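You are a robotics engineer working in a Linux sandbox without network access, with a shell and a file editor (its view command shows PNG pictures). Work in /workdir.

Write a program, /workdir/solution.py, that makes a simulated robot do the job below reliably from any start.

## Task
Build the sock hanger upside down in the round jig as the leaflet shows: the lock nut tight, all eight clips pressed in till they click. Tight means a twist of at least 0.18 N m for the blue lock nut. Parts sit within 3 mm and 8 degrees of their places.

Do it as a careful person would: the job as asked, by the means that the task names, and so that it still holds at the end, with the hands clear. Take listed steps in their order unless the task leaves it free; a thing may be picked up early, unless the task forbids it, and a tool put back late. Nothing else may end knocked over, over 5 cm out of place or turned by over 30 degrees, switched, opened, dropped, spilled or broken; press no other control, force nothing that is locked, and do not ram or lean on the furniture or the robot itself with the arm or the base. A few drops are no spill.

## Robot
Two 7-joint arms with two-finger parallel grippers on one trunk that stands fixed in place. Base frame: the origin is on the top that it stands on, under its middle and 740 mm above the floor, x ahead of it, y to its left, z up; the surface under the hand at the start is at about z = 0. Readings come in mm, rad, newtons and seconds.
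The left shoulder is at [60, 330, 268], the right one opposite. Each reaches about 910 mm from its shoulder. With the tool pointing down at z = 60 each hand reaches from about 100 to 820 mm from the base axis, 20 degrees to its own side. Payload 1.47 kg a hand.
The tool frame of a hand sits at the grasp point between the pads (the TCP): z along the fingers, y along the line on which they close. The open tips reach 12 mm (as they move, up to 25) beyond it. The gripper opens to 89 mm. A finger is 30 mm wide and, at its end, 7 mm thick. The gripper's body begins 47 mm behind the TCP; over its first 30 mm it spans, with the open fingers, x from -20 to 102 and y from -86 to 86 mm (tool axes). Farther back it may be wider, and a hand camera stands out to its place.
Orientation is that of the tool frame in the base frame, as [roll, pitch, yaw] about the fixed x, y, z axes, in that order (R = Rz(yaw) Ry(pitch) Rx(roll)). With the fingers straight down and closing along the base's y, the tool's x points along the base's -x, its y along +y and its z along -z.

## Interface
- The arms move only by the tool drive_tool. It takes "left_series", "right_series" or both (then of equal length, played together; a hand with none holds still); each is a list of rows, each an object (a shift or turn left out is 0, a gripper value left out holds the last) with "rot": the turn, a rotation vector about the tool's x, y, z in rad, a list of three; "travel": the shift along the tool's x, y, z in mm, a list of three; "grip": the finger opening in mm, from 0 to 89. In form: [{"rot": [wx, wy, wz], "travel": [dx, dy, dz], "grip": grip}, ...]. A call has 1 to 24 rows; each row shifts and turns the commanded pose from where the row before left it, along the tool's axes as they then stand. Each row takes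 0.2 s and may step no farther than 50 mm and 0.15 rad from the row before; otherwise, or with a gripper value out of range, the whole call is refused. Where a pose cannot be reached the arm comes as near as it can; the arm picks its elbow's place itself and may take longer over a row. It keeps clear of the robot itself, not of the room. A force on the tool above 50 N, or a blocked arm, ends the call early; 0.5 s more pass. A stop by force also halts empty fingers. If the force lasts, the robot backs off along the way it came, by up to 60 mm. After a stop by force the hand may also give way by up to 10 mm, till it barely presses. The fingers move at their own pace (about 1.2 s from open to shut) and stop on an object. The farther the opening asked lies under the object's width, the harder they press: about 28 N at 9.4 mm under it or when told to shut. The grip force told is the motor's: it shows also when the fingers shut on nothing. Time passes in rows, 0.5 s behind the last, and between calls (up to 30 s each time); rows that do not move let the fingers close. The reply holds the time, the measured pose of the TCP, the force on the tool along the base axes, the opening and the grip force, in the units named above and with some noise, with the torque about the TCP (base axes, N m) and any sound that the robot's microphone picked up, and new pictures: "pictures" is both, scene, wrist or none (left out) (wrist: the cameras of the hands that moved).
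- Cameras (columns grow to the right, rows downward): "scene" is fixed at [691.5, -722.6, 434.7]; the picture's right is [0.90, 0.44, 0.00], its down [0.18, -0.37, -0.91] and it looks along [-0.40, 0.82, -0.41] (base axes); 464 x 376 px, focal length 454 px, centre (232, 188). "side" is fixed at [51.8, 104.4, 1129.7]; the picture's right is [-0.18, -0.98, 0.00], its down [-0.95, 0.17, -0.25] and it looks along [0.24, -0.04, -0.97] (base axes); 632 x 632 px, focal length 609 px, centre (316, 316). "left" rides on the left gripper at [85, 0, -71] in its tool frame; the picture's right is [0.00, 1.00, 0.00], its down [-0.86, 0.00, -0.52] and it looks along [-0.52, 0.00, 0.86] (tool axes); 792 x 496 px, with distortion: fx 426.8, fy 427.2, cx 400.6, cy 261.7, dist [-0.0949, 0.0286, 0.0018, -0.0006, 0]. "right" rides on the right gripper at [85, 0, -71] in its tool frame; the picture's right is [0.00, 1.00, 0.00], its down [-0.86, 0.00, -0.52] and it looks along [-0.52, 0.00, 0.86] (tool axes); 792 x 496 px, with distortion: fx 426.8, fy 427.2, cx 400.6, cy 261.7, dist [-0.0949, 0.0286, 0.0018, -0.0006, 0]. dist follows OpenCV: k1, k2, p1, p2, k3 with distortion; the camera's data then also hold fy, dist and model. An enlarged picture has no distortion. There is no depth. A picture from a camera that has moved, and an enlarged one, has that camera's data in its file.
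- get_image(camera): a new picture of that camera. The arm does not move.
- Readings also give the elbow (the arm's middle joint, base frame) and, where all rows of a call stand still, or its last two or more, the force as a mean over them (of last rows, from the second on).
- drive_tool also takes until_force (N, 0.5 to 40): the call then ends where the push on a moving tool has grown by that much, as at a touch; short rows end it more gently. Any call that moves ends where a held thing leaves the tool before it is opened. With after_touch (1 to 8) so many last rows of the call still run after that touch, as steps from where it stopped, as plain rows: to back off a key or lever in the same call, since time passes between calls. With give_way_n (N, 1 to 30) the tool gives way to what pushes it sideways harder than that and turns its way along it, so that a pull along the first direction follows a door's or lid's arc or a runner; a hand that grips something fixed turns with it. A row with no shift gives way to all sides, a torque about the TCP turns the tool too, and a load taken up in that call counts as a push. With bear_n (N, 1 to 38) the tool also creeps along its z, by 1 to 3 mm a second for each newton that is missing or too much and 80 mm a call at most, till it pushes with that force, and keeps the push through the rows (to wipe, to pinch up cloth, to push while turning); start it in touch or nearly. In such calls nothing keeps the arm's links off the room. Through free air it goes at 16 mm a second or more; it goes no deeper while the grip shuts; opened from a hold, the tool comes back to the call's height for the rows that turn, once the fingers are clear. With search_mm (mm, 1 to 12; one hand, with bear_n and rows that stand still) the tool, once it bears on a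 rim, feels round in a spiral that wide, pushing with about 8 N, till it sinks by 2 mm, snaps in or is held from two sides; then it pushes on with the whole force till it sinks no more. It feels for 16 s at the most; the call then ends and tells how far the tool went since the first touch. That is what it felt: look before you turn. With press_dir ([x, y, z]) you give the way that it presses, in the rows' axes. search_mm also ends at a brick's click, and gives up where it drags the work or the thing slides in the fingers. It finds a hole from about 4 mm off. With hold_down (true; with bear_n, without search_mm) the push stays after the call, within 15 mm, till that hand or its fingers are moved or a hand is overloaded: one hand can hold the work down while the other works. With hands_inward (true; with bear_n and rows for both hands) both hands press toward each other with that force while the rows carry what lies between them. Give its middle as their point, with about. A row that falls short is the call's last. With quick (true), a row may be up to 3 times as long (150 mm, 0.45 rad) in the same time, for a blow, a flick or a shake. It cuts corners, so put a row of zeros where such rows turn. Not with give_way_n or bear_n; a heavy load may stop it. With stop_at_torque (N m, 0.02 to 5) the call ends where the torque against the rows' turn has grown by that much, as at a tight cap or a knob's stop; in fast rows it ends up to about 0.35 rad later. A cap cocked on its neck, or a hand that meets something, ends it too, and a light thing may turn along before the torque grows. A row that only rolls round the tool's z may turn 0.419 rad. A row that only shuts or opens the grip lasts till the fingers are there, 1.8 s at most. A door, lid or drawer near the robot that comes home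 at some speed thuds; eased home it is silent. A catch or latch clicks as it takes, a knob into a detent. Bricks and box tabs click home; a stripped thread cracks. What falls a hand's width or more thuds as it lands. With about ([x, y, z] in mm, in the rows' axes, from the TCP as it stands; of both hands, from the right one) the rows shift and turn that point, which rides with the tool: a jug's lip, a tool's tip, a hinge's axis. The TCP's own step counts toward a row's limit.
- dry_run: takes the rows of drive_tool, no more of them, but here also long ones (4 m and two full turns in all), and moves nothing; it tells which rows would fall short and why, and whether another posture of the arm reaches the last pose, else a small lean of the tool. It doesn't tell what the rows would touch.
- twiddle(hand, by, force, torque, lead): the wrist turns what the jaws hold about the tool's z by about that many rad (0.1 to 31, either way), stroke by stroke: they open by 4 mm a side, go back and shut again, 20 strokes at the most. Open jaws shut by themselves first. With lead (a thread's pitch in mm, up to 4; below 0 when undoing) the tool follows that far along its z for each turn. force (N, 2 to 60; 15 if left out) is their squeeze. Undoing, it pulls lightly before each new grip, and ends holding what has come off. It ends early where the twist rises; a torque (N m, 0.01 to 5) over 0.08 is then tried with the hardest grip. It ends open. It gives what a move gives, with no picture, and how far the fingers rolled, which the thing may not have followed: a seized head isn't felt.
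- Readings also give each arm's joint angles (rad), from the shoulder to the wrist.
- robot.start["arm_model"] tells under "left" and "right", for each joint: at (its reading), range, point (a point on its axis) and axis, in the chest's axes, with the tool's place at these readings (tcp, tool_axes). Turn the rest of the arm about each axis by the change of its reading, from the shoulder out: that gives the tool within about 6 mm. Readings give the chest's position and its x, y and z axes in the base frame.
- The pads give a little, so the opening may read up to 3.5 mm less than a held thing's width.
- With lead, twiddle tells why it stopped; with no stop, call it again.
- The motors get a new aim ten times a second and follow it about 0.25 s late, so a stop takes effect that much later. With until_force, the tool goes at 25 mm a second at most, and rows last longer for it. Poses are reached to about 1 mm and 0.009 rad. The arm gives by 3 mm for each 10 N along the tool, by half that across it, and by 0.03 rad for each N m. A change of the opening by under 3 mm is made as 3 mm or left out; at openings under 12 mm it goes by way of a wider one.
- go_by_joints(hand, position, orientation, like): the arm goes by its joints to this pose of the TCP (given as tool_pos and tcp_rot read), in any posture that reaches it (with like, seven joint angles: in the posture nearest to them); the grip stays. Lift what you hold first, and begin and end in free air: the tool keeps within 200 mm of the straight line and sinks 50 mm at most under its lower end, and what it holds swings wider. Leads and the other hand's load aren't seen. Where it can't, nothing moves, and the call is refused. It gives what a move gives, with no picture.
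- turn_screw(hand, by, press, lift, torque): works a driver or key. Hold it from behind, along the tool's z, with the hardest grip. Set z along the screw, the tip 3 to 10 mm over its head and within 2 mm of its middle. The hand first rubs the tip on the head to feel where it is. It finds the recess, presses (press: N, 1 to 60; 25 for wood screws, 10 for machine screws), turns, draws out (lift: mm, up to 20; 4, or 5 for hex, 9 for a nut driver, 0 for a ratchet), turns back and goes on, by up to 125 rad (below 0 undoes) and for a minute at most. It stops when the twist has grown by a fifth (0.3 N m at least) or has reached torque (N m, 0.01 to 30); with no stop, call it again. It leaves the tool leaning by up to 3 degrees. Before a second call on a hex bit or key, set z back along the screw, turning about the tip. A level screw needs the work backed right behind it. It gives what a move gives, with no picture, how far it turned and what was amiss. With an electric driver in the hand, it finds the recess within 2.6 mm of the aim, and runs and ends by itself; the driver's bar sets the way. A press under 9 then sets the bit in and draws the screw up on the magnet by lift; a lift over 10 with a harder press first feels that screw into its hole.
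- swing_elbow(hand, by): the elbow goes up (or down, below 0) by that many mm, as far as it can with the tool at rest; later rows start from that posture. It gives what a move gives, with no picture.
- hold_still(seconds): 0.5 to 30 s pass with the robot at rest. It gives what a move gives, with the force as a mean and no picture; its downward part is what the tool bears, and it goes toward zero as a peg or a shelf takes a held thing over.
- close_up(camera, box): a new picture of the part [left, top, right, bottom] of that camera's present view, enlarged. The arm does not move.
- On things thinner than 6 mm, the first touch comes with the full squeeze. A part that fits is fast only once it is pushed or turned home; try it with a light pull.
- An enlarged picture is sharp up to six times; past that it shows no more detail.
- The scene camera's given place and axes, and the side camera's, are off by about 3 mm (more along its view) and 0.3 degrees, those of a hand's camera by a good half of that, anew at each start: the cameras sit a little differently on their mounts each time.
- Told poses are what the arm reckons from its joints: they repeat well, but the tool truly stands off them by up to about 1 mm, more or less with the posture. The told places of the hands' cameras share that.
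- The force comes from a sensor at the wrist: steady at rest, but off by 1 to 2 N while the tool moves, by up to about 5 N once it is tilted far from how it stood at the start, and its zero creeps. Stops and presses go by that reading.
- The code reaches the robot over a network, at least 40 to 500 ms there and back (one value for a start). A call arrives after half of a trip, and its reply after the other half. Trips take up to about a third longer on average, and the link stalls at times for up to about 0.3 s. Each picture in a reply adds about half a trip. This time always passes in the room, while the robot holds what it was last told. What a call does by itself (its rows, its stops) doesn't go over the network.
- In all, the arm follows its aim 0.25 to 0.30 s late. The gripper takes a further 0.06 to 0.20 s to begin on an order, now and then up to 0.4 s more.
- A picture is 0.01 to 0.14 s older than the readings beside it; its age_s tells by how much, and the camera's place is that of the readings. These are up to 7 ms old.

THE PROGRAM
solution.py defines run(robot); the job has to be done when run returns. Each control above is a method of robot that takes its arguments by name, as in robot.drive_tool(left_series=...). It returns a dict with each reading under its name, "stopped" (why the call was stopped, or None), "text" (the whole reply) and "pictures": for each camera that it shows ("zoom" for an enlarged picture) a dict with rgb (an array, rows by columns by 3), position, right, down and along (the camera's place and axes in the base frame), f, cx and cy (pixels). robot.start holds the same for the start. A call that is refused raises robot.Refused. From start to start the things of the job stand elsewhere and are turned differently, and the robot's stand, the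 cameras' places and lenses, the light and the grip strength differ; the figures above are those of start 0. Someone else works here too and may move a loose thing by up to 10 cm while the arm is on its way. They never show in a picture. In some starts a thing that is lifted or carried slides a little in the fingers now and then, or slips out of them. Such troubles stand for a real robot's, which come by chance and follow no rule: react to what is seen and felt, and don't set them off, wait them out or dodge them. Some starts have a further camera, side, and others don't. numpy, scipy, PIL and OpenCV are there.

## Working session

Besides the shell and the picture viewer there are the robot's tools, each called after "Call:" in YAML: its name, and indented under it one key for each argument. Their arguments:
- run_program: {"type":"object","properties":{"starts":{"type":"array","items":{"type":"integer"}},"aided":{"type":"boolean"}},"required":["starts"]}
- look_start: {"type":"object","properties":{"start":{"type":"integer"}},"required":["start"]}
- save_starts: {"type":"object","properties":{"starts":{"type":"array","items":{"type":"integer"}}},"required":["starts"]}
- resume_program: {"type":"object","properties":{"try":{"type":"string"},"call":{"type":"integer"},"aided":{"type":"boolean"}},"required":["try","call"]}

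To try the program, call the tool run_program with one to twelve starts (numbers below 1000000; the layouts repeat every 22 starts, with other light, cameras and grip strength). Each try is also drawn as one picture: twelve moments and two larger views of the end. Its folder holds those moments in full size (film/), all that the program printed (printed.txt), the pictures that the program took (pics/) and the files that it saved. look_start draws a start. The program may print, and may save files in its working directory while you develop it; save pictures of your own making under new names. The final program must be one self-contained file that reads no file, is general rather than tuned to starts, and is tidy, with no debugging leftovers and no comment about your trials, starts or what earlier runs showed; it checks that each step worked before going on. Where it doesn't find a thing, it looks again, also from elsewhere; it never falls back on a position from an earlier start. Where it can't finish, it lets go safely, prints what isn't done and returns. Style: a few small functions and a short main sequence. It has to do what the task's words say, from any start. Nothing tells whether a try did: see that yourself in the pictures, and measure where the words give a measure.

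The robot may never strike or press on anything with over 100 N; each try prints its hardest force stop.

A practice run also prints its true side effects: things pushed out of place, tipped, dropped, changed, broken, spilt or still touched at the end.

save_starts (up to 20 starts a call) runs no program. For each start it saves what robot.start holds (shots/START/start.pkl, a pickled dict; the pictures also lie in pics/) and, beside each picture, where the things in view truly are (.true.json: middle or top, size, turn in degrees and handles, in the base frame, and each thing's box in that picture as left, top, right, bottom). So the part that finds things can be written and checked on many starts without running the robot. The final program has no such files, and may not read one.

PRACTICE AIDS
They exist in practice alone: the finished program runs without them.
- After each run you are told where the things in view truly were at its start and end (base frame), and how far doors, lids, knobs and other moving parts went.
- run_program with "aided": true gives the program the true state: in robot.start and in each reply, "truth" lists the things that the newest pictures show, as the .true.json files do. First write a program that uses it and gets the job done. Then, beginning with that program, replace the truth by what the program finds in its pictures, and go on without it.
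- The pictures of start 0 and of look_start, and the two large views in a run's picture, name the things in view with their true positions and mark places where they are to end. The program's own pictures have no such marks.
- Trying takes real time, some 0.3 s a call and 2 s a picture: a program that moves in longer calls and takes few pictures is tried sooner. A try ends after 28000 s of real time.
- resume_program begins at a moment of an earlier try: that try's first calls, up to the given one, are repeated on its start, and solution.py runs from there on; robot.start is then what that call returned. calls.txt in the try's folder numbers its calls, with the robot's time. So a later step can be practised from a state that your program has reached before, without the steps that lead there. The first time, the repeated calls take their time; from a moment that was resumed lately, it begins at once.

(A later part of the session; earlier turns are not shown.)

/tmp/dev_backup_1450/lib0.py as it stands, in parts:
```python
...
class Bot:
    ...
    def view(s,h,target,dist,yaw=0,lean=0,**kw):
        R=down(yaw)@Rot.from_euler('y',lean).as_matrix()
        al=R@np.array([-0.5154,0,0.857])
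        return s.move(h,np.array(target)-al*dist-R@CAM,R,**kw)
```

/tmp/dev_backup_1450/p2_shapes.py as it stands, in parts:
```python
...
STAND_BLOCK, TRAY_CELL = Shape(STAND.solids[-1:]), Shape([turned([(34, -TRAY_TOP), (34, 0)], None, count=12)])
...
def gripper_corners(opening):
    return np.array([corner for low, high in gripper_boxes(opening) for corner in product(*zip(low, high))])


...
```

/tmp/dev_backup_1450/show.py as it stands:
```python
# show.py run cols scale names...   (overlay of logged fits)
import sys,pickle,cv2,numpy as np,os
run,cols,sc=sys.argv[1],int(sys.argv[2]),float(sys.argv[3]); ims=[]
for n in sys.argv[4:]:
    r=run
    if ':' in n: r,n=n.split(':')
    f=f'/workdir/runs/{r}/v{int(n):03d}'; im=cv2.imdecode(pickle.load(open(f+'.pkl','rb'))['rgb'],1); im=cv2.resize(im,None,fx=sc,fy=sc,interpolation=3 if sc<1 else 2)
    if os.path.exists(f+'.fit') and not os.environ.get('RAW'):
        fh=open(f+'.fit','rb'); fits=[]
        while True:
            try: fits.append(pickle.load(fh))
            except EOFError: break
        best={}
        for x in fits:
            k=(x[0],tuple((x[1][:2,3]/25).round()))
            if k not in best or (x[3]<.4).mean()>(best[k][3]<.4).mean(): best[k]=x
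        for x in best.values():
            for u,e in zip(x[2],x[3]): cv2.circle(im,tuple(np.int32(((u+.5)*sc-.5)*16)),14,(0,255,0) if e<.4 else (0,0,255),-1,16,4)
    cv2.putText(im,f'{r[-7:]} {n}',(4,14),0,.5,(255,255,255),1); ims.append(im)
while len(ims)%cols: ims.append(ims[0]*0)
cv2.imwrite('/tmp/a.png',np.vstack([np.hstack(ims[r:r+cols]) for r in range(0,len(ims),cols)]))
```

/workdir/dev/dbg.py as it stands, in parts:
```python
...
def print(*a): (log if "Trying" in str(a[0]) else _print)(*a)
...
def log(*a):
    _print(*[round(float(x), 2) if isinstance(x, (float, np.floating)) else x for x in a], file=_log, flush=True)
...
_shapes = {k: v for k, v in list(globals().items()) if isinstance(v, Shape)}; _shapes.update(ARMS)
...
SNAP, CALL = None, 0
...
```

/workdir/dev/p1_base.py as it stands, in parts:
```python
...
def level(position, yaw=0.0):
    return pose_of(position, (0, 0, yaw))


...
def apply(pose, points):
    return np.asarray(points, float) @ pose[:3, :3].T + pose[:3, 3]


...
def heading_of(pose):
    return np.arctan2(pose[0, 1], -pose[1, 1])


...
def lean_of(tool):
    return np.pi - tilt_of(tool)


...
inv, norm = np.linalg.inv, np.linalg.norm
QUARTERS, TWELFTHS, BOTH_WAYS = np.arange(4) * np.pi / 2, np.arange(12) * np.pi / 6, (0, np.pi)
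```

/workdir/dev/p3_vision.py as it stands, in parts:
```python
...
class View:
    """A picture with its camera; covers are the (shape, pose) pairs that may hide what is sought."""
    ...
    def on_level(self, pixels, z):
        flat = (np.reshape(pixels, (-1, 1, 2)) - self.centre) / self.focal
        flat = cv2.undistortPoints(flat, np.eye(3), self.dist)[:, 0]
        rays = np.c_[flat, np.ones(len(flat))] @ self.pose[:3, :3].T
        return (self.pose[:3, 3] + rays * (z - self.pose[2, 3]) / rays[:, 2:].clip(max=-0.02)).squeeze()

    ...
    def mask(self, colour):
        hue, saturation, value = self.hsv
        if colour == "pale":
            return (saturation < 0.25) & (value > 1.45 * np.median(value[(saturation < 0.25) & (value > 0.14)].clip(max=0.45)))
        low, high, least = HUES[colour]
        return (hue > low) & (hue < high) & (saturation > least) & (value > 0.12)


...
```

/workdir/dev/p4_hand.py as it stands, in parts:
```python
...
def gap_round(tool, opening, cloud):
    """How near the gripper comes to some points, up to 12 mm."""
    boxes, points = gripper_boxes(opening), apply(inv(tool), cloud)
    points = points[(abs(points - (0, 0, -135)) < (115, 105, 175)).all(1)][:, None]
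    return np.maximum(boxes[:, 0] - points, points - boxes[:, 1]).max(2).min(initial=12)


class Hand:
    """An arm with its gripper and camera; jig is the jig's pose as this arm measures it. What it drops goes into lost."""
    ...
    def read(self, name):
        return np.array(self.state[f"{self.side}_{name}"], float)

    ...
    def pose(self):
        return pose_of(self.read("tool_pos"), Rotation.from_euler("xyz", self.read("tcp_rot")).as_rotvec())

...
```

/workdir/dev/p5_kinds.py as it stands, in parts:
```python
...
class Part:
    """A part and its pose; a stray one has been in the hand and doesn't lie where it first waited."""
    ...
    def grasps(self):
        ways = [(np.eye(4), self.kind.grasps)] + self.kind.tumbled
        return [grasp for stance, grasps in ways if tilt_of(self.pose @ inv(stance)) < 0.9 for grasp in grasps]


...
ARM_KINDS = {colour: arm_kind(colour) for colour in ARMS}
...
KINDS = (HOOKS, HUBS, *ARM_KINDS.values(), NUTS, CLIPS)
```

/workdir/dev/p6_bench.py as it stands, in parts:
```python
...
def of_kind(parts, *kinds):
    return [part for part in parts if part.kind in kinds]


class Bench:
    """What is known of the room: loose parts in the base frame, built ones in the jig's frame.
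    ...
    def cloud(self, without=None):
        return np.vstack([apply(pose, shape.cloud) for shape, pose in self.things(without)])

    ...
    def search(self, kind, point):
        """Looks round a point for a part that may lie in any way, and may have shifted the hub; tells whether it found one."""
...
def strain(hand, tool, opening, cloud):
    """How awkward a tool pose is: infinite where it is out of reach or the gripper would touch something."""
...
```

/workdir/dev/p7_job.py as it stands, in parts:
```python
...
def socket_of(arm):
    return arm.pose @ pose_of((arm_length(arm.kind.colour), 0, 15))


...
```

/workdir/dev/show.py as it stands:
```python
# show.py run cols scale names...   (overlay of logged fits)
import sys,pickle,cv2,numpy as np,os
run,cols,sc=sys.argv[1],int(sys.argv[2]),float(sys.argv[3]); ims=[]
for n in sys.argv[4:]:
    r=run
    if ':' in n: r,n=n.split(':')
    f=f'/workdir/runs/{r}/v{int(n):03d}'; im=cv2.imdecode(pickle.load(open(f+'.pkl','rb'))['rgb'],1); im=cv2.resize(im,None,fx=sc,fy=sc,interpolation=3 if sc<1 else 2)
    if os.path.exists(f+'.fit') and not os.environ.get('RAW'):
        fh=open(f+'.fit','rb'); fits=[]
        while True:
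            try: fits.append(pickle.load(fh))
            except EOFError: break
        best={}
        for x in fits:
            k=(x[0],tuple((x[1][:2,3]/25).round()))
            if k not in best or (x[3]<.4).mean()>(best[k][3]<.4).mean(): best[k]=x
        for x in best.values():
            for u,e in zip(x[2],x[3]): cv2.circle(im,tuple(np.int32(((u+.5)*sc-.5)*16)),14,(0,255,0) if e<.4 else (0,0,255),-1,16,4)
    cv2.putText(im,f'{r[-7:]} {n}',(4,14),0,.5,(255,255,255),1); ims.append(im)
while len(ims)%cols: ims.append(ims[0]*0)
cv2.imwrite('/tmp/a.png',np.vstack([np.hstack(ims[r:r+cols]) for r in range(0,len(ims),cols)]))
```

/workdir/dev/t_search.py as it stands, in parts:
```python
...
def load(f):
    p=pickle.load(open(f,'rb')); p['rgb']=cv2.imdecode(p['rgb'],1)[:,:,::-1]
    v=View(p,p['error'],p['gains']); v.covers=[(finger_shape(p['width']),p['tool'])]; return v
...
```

View /tmp/a.png

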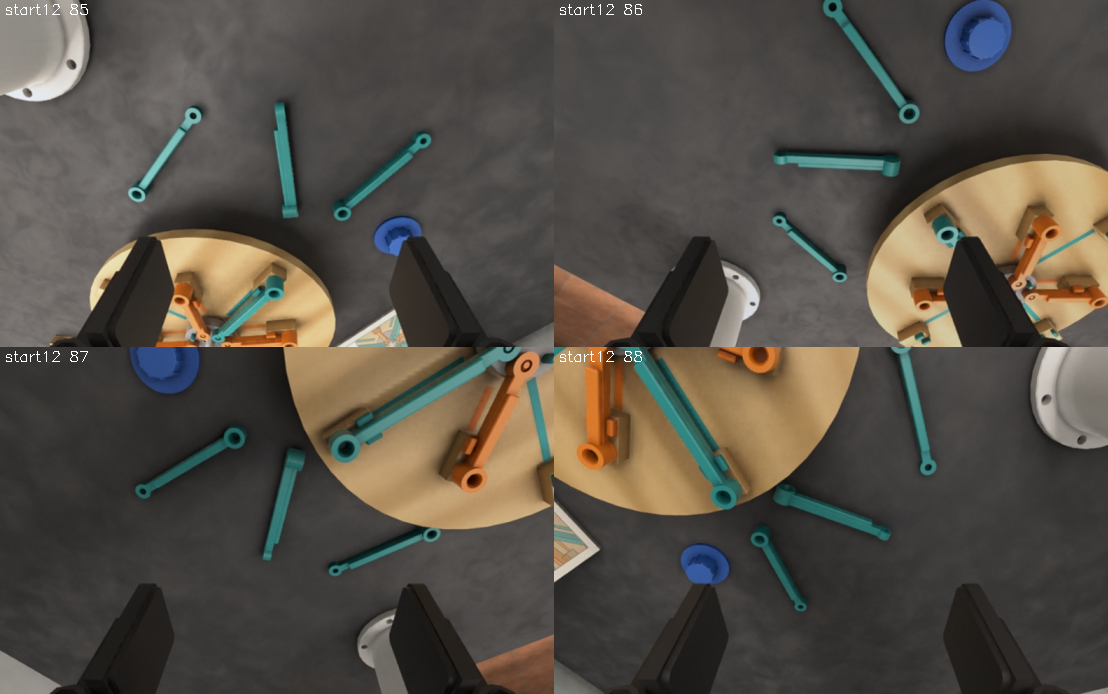

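```bash
cd /workdir; python3 - <<'E'
import glob,re
for f in sorted(glob.glob('runs/0*/log.txt')):
    L=open(f).read().split('\n'); out=[]; test=False
    for i,l in enumerate(L):
        if l.startswith('TEST DROP'): test=True
        if 'TROUBLE' in l and ('slipped' in l or 'lost' in l or 'left the' in l):
            if not test:
                d=next((x for x in L[i:i+3] if 'DROP call' in x),'')
                m=re.search(r'([\d.]+) \[(.*?)\]',d)
                out.append(l[12:].replace(' slipped out of the fingers','')+(' t%s [%s]'%(m[1],' '.join(m[2].split())) if m else ''))
            test=False
    if out: print(f.split('/')[1],out)
E
grep -l -i "slip\|left the tool" runs/0[0-2]*/printed.txt | head -20; ls runs | tr '\n' ' '
```

```text
012_start3 ['right hand was stopped: stopped in row 11 (right hand): the held thing left the tool; the commanded pose is now the measured one']
014_start3 ['lock nut t434.9 [499. 253.9 140.4]']
016_start0 ['teal arm t190.3 [236.1 342.8 47.8]']
020_start14 ['orange arm t255.9 [375.8 441.1 139.9]']
026_start31 ['orange arm t338.7 [423.4 441.7 139.4]']
041_start4 ['teal arm t1230.4 [475. 151.7 139.7]', 'orange arm t1770.4 [460.9 396.3 156.2]']
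045_start4 ['orange arm t973.2 [503.8 296.3 55.2]', 'lock nut t1160.4 [391.7 85.9 142.8]']
046_start4 ['orange arm t970.4 [283.6 237.2 142.7]']
047_start12 ['orange arm t585.2 [117.3 478.4 107.2]', 'teal arm t1128.7 [354.1 318.1 60.1]']
047_start13 ['hook t1386.7 [326.3 -324.7 93.1]']
runs/014_start3/printed.txt
002_start0 003_start0 004_start0 005_start0 006_start0 007_start0 007_start1 007_start2 007_start3 007_start4 007_start5 007_start6 007_start7 007_start8 007_start9 008_start3 009_start3 010_start3 011_start3 012_start3 013_start3 013_start5 013_start7 014_start0 014_start3 014_start6 014_start9 015_start6 016_start0 016_start9 017_start9 018_start0 019_start0 020_start11 020_start14 020_start16 020_start19 020_start4 020_start9 021_start4 024_start4 025_start4 026_start14 026_start18 026_start31 026_start38 026_start4 026_start5 027_start4 028_start4 029_start4 030_start4 031_start4 032_start4 033_start4 034_start4 035_start4 036_start4 037_start4 038_start4 039_start4 040_start4 041_start4 042_start4 043_start4 044_start4 045_start4 046_start4 047_start10 047_start12 047_start13 047_start15 047_start17 
```

```bash
cd /workdir; grep -n -v "fit best_with\|^look\|fit measure\|Trying" runs/047_start12/log.txt | awk -F: '$1>2000' | grep -v "'pictures'\|drive [0-9]* {} .*J3 [-0-9.]* stops so far: 1, the hardest at 136 N$" | sed 's/stops so far: 1, the hardest at 136 N//' | grep -A60 "SEARCH v183" | cut -c1-190; echo; grep -v "fit best_with\|^look\|fit measure\|Trying" runs/047_start12/log.txt | grep -A32 "SEARCH v010" | cut -c1-170
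```

```text
2189:SEARCH v183 4 CLIP [ 365.  -171.2  189.8] score 0.66 at [ 353.03 -201.07   22.81] tilt 90 cpu 10.75
2190:plan clip [ 353. -201.   23.] 72 None cpu 0.2
2192:plan clip [ 353. -201.   23.] 0 lean 0 -> table cpu 3.31
2198:  . r 2630.8 drive 7 {'until_force': 4} [ 372.6 -205.7   41.6] F [1.1 0.2 1. ] T [-0.04  0.2   0.01] w 25.7 J3 0.3 
2204:  . r 2641.2 drive 7 {'until_force': 3} [ 460.6 -155.7   27.3] F [0.8 0.2 2.4] T [0.02 0.21 0.  ] w 14.9 J3 0.2 
2208:LAID [ 440. -160.    0.] lean 0
2209:TROUBLE the clip could not go straight to a seat
2211:ADVANCE 1359 13
2268:SEARCH v187 4 CLIP [ 440. -160.    0.] score 0.74 at [ 439.58 -164.19    7.45] tilt 92 cpu 4.43
2269:plan clip [ 440. -164.    7.] 72 None cpu 0.1
2271:plan clip [ 440. -164.    7.] 0 lean 5 -> table cpu 5.33
2277:  . r 2690.8 drive 8 {'until_force': 4} [ 428.7 -166.1   29.4] F [ 1.  -0.3  0.5] T [ 0.04  0.17 -0.01] w 22.7 J3 0.2 
2281:TROUBLE the fingers did not get the clip
2283:ADVANCE 1384 13
2340:SEARCH v191 4 CLIP [ 439.58 -164.19    7.45] score 0.77 at [ 439.53 -164.08    7.26] tilt 92 cpu 5.26
2341:plan clip [ 440. -164.    7.] 72 None cpu 0.1
2343:plan clip [ 440. -164.    7.] 0 lean 19 -> table cpu 5.96
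2349:  . r 2743.1 drive 8 {'until_force': 4} [ 429.5 -165.3   32.1] F [1.4 0.  0.9] T [-0.03  0.26  0.01] w 22.7 J3 0.9 
2355:  . r 2755.2 drive 7 {'until_force': 3} [ 431.7 -163.8   33.1] F [1.7 0.2 0.5] T [-0.06  0.27  0.02] w 13.5 J3 0.4 
2359:LAID [ 440. -160.    0.] lean 16
2360:TROUBLE the clip could not go straight to a seat
2362:ADVANCE 1416 13
2419:SEARCH v195 4 CLIP [ 440. -160.    0.] score 0.75 at [ 440.38 -159.68    7.67] tilt 93 cpu 5.5
2420:plan clip [ 440. -160.    8.] 72 None cpu 0.09
2422:plan clip [ 440. -160.    8.] 0 lean 20 -> table cpu 5.15
2428:  . r 2806.7 drive 8 {'until_force': 4} [ 430.5 -161.7   32.4] F [ 1.7 -0.2  0.9] T [0.   0.31 0.03] w 22.7 J3 0.4 
2434:  . r 2819.1 drive 7 {'until_force': 3} [ 431.3 -163.7   33.5] F [ 1.4 -0.3  1.2] T [0.02 0.27 0.04] w 13.5 J3 0.2  stopped in row 7 (right hand): TOUCH
2438:LAID [ 440. -160.    0.] lean 16
2439:TROUBLE the clip could not go straight to a seat
2441:TROUBLE too many steps did not work
2446:cpu 342.64

SEARCH v010 4 HOOK [435.2  64.8 204.9] score 0.7 at [510.69  19.41  11.36] tilt 81 cpu 18.58
plan hook [511.  19.  11.] 2 None cpu 0.1
plan hook [511.  19.  11.] 0 lean 16 -> table cpu 2.14
  . r 121.8 drive 7 {'until_force': 4} [539.4  43.8  29.3] F [-0.5  0.   0.1] T [-0.01 -0.06 -0.02] w 35.9 J3 0.4 
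  . r 123.4 drive 1 {} [539.9  43.9  29.6] F [-0.3  0.2  0.6] T [-0.04 -0.07 -0.03] w 8.1 J3 0.4 
  . r 136.1 drive 7 {'until_force': 3} [ 424.4 -390.6   27.6] F [-0.1  0.3  0.1] T [-0.04  0.   -0.01] w 8.1 J3 0.0 
LAID [ 400. -360.    0.] lean 8
TROUBLE the hook could not go straight to a seat
ADVANCE 63 0
SEARCH v014 4 HOOK [ 400. -360.    0.] score 0.79 at [ 437.76 -358.62   11.87] tilt 81 cpu 1.78
plan hook [ 438. -359.   12.] 2 lean 31 -> 51 cpu 0.29
  . r 178.6 drive 7 {'until_force': 4} [ 469.1 -350.3   35.2] F [-0.4 -0.3  0.8] T [ 0.06 -0.11 -0.01] w 21.3 J3 0.1 
  . r 180.2 drive 1 {} [ 470.8 -350.4   37.7] F [ 0.4 -0.6  5.3] T [ 0.   -0.06  0.01] w 10.5 J3 0.1 
   over [-0.1  -0.14 54.93] [0.1  0.22 0.17]
  . r 200.9 drive 24 {'until_force': 4} [344.  149.1  87.3] F [0.1 0.2 0.4] T [-0.07  0.13 -0.04] w 10.0 J3 0.6 stopped in row 24 (right hand): TOUCH
height 1.05
BUILT hook [-0.09 -0.34 58.00 | -0.00 -0.00 -179.01]
ADVANCE 100 1
plan hub [ 490. -206.    8.] 4 lean 0 -> 0 cpu 1.48
   fit inspect HUB 1.00 n209 d [-0.03 0.93 -0.06 | -0.00 -0.02 0.12]
   fit inspect HUB 1.00 n209 d [0.03 -0.93 -0.06 | 0.00 0.02 0.12]
  . r 223.9 drive 8 {'until_force': 4} [ 489.1 -205.9   22.3] F [-0.1 -0.3  0.4] T [ 0.03 -0.01  0.  ] w 72.9 J3 0.3 
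  . r 226.0 drive 1 {} [ 489.  -205.9   22.5] F [-0.2 -0.2  0.6] T [ 0.03 -0.02 -0.01] w 58.9 J3 0.3 
TEST DROP hub 0.39
TROUBLE the hub slipped out of the fingers
  DROP call 117 234.6 [478.8 -72.8 135.1] ]
ADVANCE 117 1
SEARCH v021 4 HUB [478.8 -72.8 135.1] score 0.22 at [616.46 -31.69  95.2 ] tilt 149 cpu 10.33
SEARCH v025 4 HUB [530.   0.   0.] score 0.19 at [586.73 -31.   119.56] tilt 117 cpu 12.64
  . r 302.4 go_by 0 {'position': [330.0, -450.0, 280.0], 'like': [-0.41822432957922895, -0.65, 0.0, 2.4, 0.0, 1.35, -0.41822432957922917], 'orientation': [3.1415926535897
SEARCH v029 4 HUB [ 530. -190.    0.] score 0.28 at [626.72 -88.02 121.14] tilt 143 cpu 9.27
SEARCH v033 4 HUB [340.   0.   0.] score 0.46 at [ 326.   -131.39   22.99] tilt 142 cpu 10.97
plan hub [ 326. -131.   23.] 0 lean 34 -> table cpu 6.59
```

```bash
cd /workdir; cat dev/t_search.py dev/t_plan.py; grep -E "^plan|LAID" runs/047_start13/log.txt | head -12 | cut -c1-120
```

```text
# t_search.py run:view ...   repeats logged searches offline
import sys,pickle,time,glob,os
for f in ('p1_base','p2_shapes','p3_vision','p4_hand','p5_kinds'): exec(open('/workdir/dev/%s.py'%f).read())
np.set_printoptions(precision=2,suppress=True,linewidth=150)
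SH={k:v for k,v in list(globals().items()) if isinstance(v,Shape)}; SH.update(ARMS)
def load(f):
    p=pickle.load(open(f,'rb')); p['rgb']=cv2.imdecode(p['rgb'],1)[:,:,::-1]
    v=View(p,p['error'],p['gains']); v.covers=[(finger_shape(p['width']),p['tool'])]; return v
_fit=fit
def fit(views,shape,g,*a,**k):
    p,s=_fit(views,shape,g,*a,**k)
    if os.environ.get('V'): print('   ',k,apply(g,shape.middle),'x',g[:3,0],'z',g[:3,2],'->',round(s,2),apply(p,shape.middle),'x',p[:3,0],'z',p[:3,2])
    return p,s
for a in sys.argv[1:]:
  run,_,n=a.partition(':')
  for f in sorted(glob.glob('/workdir/runs/%s/v%s.search'%(run,'%03d'%int(n) if n else '*'))):
    names,shape,centre,known,r=pickle.load(open(f,'rb')); views=[load(os.path.dirname(f)+'/%s.pkl'%v) for v in names]
    kind=next(k for k in KINDS if k.shape is SH[shape]); t=time.process_time()
    p,s=spot_fallen(views,kind.shape,kind.colour,kind.stances,centre,[(SH[n],p) for n,p in known])
    print(f[14:-7],shape,'was %.2f now %.2f'%(r[1],s),'' if p is None else '%s tilt %.0f'%(apply(p,kind.shape.middle),np.degrees(tilt_of(p))),'cpu %.1f'%(time.process_time()-t),flush=True)
import pickle,json,numpy as np,sys,time
sys.path.insert(0,'/workdir'); import solution as S
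class R:
    Refused=KeyError; start=pickle.load(open('/workdir/shots/4/start.pkl','rb'))
S.Hand.reaches=lambda *a:True; S.Hand.grip=lambda *a:None
b=S.Bench(R); b.hand=h=b.hands['left']; h.jig=b.jig=S.level((365,-50,0),np.pi/2)
if len(sys.argv)>1:
  for colour in ('orange','teal'):
    k=S.ARM_KINDS[colour]; print(colour)
    for r in (80,90,100,110,120,135,150,180):
        out=[]
        for ang in (30,45,60,75,90,105,120,135,150):
            p=S.Part(k,S.level(h.shoulder+(r,0,0),np.radians(ang))@S.pose_of((-k.shape.middle[0],0,0))); b.loose=[p]
            d=S.plan(b,p,[S.arm_seat(s) for s in range(8) if S.spoke_colour(s)==colour]); m=d or S.plan(b,p)
            out.append(('D' if d else 'm' if m else '-')+('%02.0f'%np.degrees(S.lean_of(m[0].tool)) if m else '--'))
        print(r,*out,flush=True)
for s in range(20):
    T={}
    for f in ('side','scene','left'):
        for t in json.load(open(f'/workdir/shots/{s}/pics/000_{f}.true.json'))['things']:
            if 'arm' in t['name']: T[tuple(t['centre'])]=t
    sh=np.array(pickle.load(open(f'/workdir/shots/{s}/start.pkl','rb'))['arm_model']['left']['point'][0]); out=[]
    for c,t in T.items():
        v=np.array(c[:2])-sh[:2]
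        if np.hypot(*v)<190: out.append('%s r%.0f a%.0f'%(t['name'].split()[1],np.hypot(*v),(t['yaw']-np.degrees(S.bearing(v)))%180))
    print(s,len(T),out,end='; ')
plan hook [ 437. -176.   51.] 2 lean 0 -> 0 cpu 0.16
plan hook [ 299. -134.   12.] 2 None cpu 0.24
plan hook [ 299. -134.   12.] 0 lean 0 -> table cpu 4.34
LAID [ 360. -320.    0.] lean 0
plan hook [ 361. -320.   12.] 2 None cpu 0.31
plan hook [ 361. -320.   12.] 0 lean 8 -> table cpu 3.8
LAID [ 360. -320.    0.] lean 0
plan hook [ 360. -321.   12.] 2 None cpu 0.09
plan hook [ 360. -321.   12.] 0 lean 8 -> table cpu 3.25
LAID [ 360. -320.    0.] lean 0
plan hook [ 360. -322.   12.] 2 None cpu 0.1
plan hook [ 360. -322.   12.] 0 lean 8 -> table cpu 3.61
```

```bash
cd /workdir; cat > dev/off.py <<'E'
# offline bench from a snapshot:  exec(open('dev/off.py').read()); b=bench('047_start13', 70); found(b,'047_start13',19)
import pickle,glob,os,sys,time
os.chdir('/tmp')
for f in sorted(glob.glob('/workdir/dev/p[1-7]_*.py'))+['/workdir/dev/dbg.py']: exec(open(f).read())
print=_print
class R:
    Refused=KeyError; start=pickle.load(open('/workdir/shots/4/start.pkl','rb'))
Hand.reaches=lambda *a:True; Hand.grip=lambda *a:None; Hand.straighten=lambda *a:False
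def bench(run,call):
    global SNAP
    f=max(x for x in glob.glob('/workdir/runs/%s/snap*.txt'%run) if int(x[-8:-4])<=call); SNAP=eval(open(f).read()); return Bench(R)
def found(b,run,view):
    names,shape,centre,known,r=pickle.load(open('/workdir/runs/%s/v%03d.search'%(run,view),'rb'))
    p=Part(next(k for k in KINDS if k.shape is _shapes[shape]),r[0],True); b.loose.append(p); return p
def why(hand,tool,opening,cloud):
    twist, wrist = hand.twist(tool), hand.wrist(tool)
    unfolded = min(np.hypot(norm(wrist[:2]) - 76, wrist[2] - 268) - 141, norm(wrist[:2]) - 170)
    return 'lean %2.0f hd %4.0f tw %4.1f unf %4.0f low %5.1f gap %4.1f'%(np.degrees(lean_of(tool)),np.degrees(heading_of(tool)),twist,unfolded,apply(tool,gripper_corners(opening))[:,2].min(),gap_round(tool,opening,cloud))
E
cat > /tmp/t.py <<'E'
exec(open('/workdir/dev/off.py').read())
b=bench('047_start13',90); p=found(b,'047_start13',19); h=b.hand; cl=b.cloud(p)
for g in p.grasps[::2]:
    print(why(h,p.pose@g.tool,g.opening,cl),'||',' | '.join(why(h,h.jig@level((0,0,58),y)@g.tool,g.width+6,cl) for y in BOTH_WAYS))
b=bench('047_start12',1416); p=found(b,'047_start12',195); h=b.hand; cl=b.cloud(p); print(len(p.grasps))
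arms=of_kind(b.built,*ARM_KINDS.values())
for g in p.grasps[::2]:
    print(why(h,p.pose@g.tool,g.opening,cl),'||',sum(strain(h,h.jig@socket_of(a)@level((0,0,0),y)@g.tool,g.width+6,cl)<np.inf for a in arms for y in TWELFTHS))
E
python3 /tmp/t.py
```

```text
lean  8 hd -160 tw -2.7 unf   61 low   4.0 gap 12.0 || lean 79 hd -180 tw  2.5 unf  475 low  29.3 gap -36.5 | lean 79 hd    0 tw -1.4 unf  193 low  29.3 gap -28.2
lean 16 hd -160 tw -2.7 unf  122 low   4.6 gap 12.0 || lean 95 hd -180 tw  2.6 unf  498 low -27.3 gap -55.0 | lean 95 hd    0 tw -1.5 unf  211 low -27.3 gap -30.0
lean 19 hd -160 tw -2.5 unf    4 low   4.2 gap 12.0 || lean 63 hd -180 tw  2.5 unf  449 low  58.0 gap -10.3 | lean 63 hd    0 tw -1.4 unf  176 low  58.0 gap -13.3
lean 31 hd -160 tw -2.4 unf  -32 low   4.4 gap  0.6 || lean 51 hd -180 tw  2.5 unf  423 low  58.9 gap  1.9 | lean 51 hd    0 tw -1.3 unf  175 low  58.9 gap -0.6
lean 39 hd -160 tw -2.8 unf  214 low   4.4 gap 12.0 || lean 119 hd -180 tw  2.5 unf  489 low -141.2 gap -51.0 | lean 119 hd    0 tw -1.4 unf  215 low -141.2 gap -25.7
lean 49 hd -160 tw -2.9 unf  252 low   4.4 gap 12.0 || lean 129 hd -180 tw  2.5 unf  470 low -180.9 gap -20.2 | lean 129 hd    0 tw -1.3 unf  221 low -180.9 gap -20.2
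lean 56 hd -160 tw -2.9 unf  277 low   4.4 gap 12.0 || lean 136 hd -180 tw  2.5 unf  453 low -203.9 gap -20.2 | lean 136 hd    0 tw -1.3 unf  226 low -203.9 gap -20.2
lean  8 hd   20 tw  0.5 unf   61 low   4.0 gap 12.0 || lean 79 hd    0 tw -0.6 unf  475 low  -4.4 gap -36.5 | lean 79 hd -180 tw  1.7 unf  193 low  -4.4 gap -20.2
lean 19 hd   20 tw  0.6 unf    4 low   4.2 gap 12.0 || lean 63 hd    0 tw -0.6 unf  449 low  16.7 gap -20.2 | lean 63 hd -180 tw  1.7 unf  176 low  16.7 gap -20.2
lean 16 hd   20 tw  0.4 unf  122 low   4.6 gap 12.0 || lean 95 hd    0 tw -0.6 unf  498 low -27.3 gap -55.0 | lean 95 hd -180 tw  1.7 unf  211 low -27.3 gap -28.2
lean 27 hd   20 tw  0.3 unf  166 low   4.4 gap 12.0 || lean 107 hd    0 tw -0.6 unf  505 low -85.1 gap -54.9 | lean 107 hd -180 tw  1.7 unf  212 low -85.1 gap -30.0
lean 42 hd   20 tw  1.0 unf  -52 low   4.4 gap -15.7 || lean 39 hd    0 tw -0.7 unf  393 low  63.0 gap -5.5 | lean 39 hd -180 tw  1.9 unf  185 low  63.0 gap -5.5
lean 52 hd   20 tw  1.2 unf  -43 low   4.4 gap -23.6 || lean 29 hd    0 tw -0.7 unf  365 low  67.4 gap  7.0 | lean 29 hd -180 tw  2.0 unf  202 low  67.4 gap  7.0
lean 59 hd   20 tw  1.3 unf  -51 low   4.4 gap -28.2 || lean 22 hd    0 tw -0.7 unf  345 low  70.7 gap  9.9 | lean 22 hd -180 tw  2.1 unf  217 low  70.7 gap  9.9
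28
lean  6 hd -157 tw  3.1 unf  177 low  -0.7 gap  9.8 || 0
lean 14 hd -157 tw  3.1 unf  244 low   0.4 gap 12.0 || 0
lean 20 hd -157 tw  3.0 unf  111 low  -0.2 gap -4.2 || 0
lean 31 hd -157 tw  3.0 unf   66 low   0.1 gap -6.7 || 23
lean 37 hd -157 tw  3.1 unf  345 low   0.1 gap  2.4 || 0
lean 47 hd -157 tw  3.1 unf  384 low   0.1 gap -11.8 || 0
lean 54 hd -157 tw  3.1 unf  410 low   0.0 gap -37.2 || 0
lean  6 hd   23 tw -0.1 unf  177 low  -0.7 gap 12.0 || 0
lean 20 hd   23 tw -0.1 unf  111 low  -0.2 gap 12.0 || 0
lean 14 hd   23 tw -0.1 unf  244 low   0.4 gap  9.3 || 0
lean 26 hd   23 tw -0.1 unf  293 low   0.1 gap  9.3 || 0
lean 43 hd   23 tw -0.1 unf   27 low   0.1 gap -9.8 || 36
lean 53 hd   23 tw -0.1 unf   13 low   0.0 gap -12.7 || 56
lean 60 hd   23 tw -0.1 unf   10 low   0.0 gap -13.1 || 64
```

```bash
cd /workdir; cat > dev/t_mask.py <<'E'
# t_mask.py colour cols scale run:view...  -> /tmp/a.png with the mask's outline
import sys,pickle
for f in ('p1_base','p2_shapes','p3_vision','p4_hand'): exec(open('/workdir/dev/%s.py'%f).read())
col,cols,sc=sys.argv[1],int(sys.argv[2]),float(sys.argv[3]); ims=[]
for a in sys.argv[4:]:
    r,n=a.split(':'); p=pickle.load(open('/workdir/runs/%s/v%03d.pkl'%(r,int(n)),'rb')); im=cv2.imdecode(p['rgb'],1); p['rgb']=im[:,:,::-1]
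    v=View(p,p['error'],p['gains']); m=v.mask(col); im=im.copy(); im[m]=im[m]*0.5+(120,0,120)
    im=cv2.resize(im,None,fx=sc,fy=sc,interpolation=3); cv2.putText(im,a[-10:],(4,14),0,.5,(0,255,0),1); ims.append(im)
while len(ims)%cols: ims.append(ims[0]*0)
cv2.imwrite('/tmp/a.png',np.vstack([np.hstack(ims[r:r+cols]) for r in range(0,len(ims),cols)]))
E
python3 dev/t_mask.py pale 4 0.5 047_start15:{15,16,17,18} 047_start17:{11,12,13,14} 047_start10:{11,12,13,14} 047_start12:{21,22,23,24}
```

```text
(no output)
```

View /tmp/a.png

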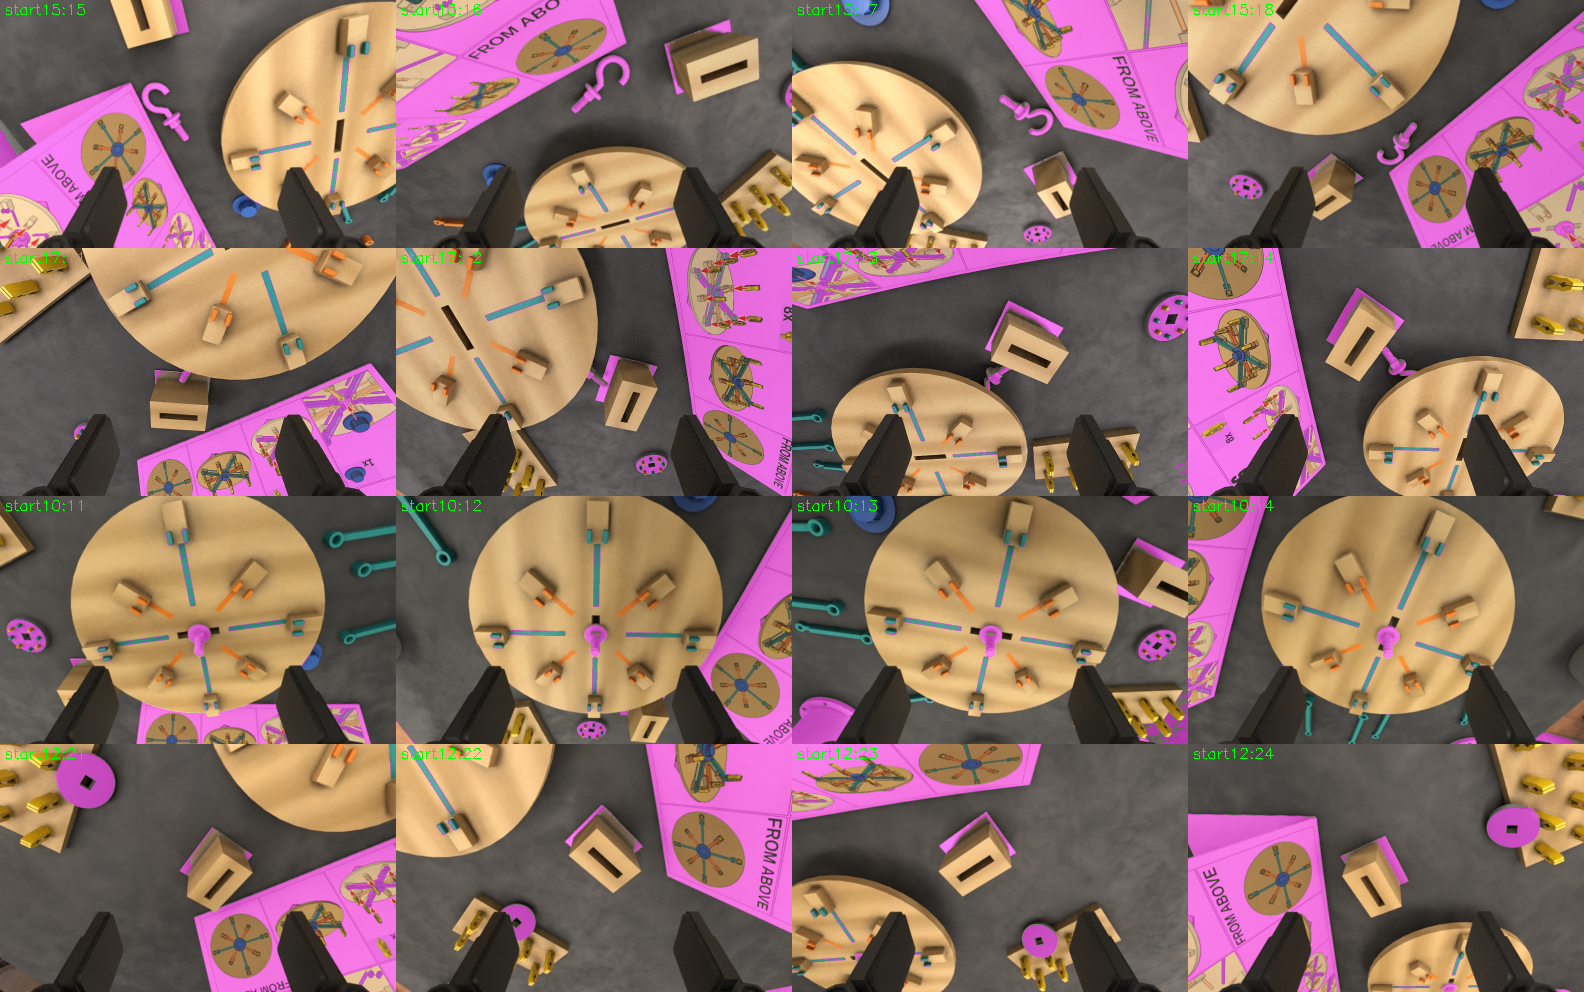

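```bash
cd /workdir; grep -E "^survey|fit inspect|TROUBLE|^plan" runs/047_start15/log.txt | sed -n 3,18p | cut -c1-130; python3 dev/show.py 047_start15 3 0.5 $(grep -B1 "fit inspect" runs/047_start15/log.txt | grep ^look | awk '{print substr($2,2)}' | sed -n '1,3p')
```

```text
   fit inspect STAND 0.83 n206 d [-0.33 -0.04 -0.03 | -0.00 0.03 -0.15]
TROUBLE the hook slipped out of the fingers
survey [('hook', 231.0, 448.0, 2)]
plan hook [231. 448.  51.] 2 None cpu 0.18
plan hook [231. 448.  51.] 2 None cpu 0.33
plan hook [231. 448.  51.] 0 None cpu 3.55
survey [('orange arm', 242.0, 240.0, -108), ('orange arm', 297.0, 283.0, -86), ('teal arm', 305.0, 68.0, -71), ('teal arm', 362.0,
plan hook [231. 448.  51.] 0 lean 0 -> table cpu 1.91
   fit inspect STAND 0.00 n206 d [0.00 0.00 0.00 | -0.00 0.00 0.00]
survey [('orange arm', 298.0, 282.0, -86), ('teal arm', 125.0, -9.0, -95), ('teal arm', 305.0, 68.0, -71), ('orange arm', 243.0, 2
TROUBLE the hook was not where it had been
plan hook [231. 448.  51.] 2 None cpu 0.13
plan hook [231. 448.  51.] 0 None cpu 2.73
plan hook [231. 448.  51.] 0 lean 0 -> table cpu 1.56
   fit inspect STAND 0.00 n206 d [0.00 0.00 0.00 | -0.00 0.00 0.00]
survey [('orange arm', 298.0, 282.0, -86), ('teal arm', 362.0, 54.0, -94), ('teal arm', 124.0, -9.0, -95), ('orange arm', 421.0, 1
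```

View /tmp/a.png

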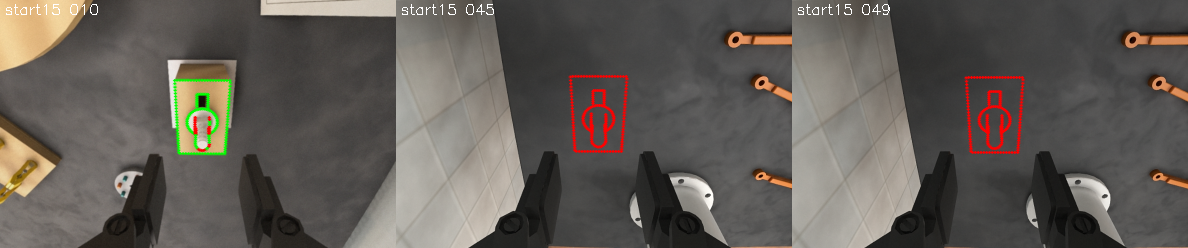

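```bash
cd /workdir; cat > /tmp/t.py <<'E'
exec(open('/workdir/dev/off.py').read())
for run,call,vs in (('047_start12',117,(21,22,23,24)),('047_start17',34,(13,14))):
  b=bench(run,call); st=next(p for s,p in b.fixtures if s is STAND_BLOCK)
  for n in vs:
    p=pickle.load(open('/workdir/runs/%s/v%03d.pkl'%(run,n),'rb')); p['rgb']=cv2.imdecode(p['rgb'],1)[:,:,::-1]; v=View(p,p['error'],p['gains'])
    m=cv2.morphologyEx(v.mask('pale').astype(np.uint8),cv2.MORPH_OPEN,np.ones((3,3)))
    q=apply(inv(st),v.on_level(np.argwhere(m)[:,::-1].astype(float),3)); q=q[(abs(q[:,:2])<(60,50)).all(1)]
    print(run,n,np.percentile(q[:,:2],[0.5,99.5],axis=0).T.round(1).tolist())
E
python3 /tmp/t.py
```

```text
047_start12 21 [[-39.4, 39.6], [-33.5, 35.4]]
047_start12 22 [[-39.0, 39.8], [-34.1, 35.3]]
047_start12 23 [[-40.3, 39.5], [-34.3, 34.9]]
047_start12 24 [[-39.6, 38.6], [-32.4, 35.9]]
047_start17 13 [[-40.9, 39.8], [-37.3, 49.1]]
047_start17 14 [[-41.1, 37.1], [-36.6, 49.2]]
```

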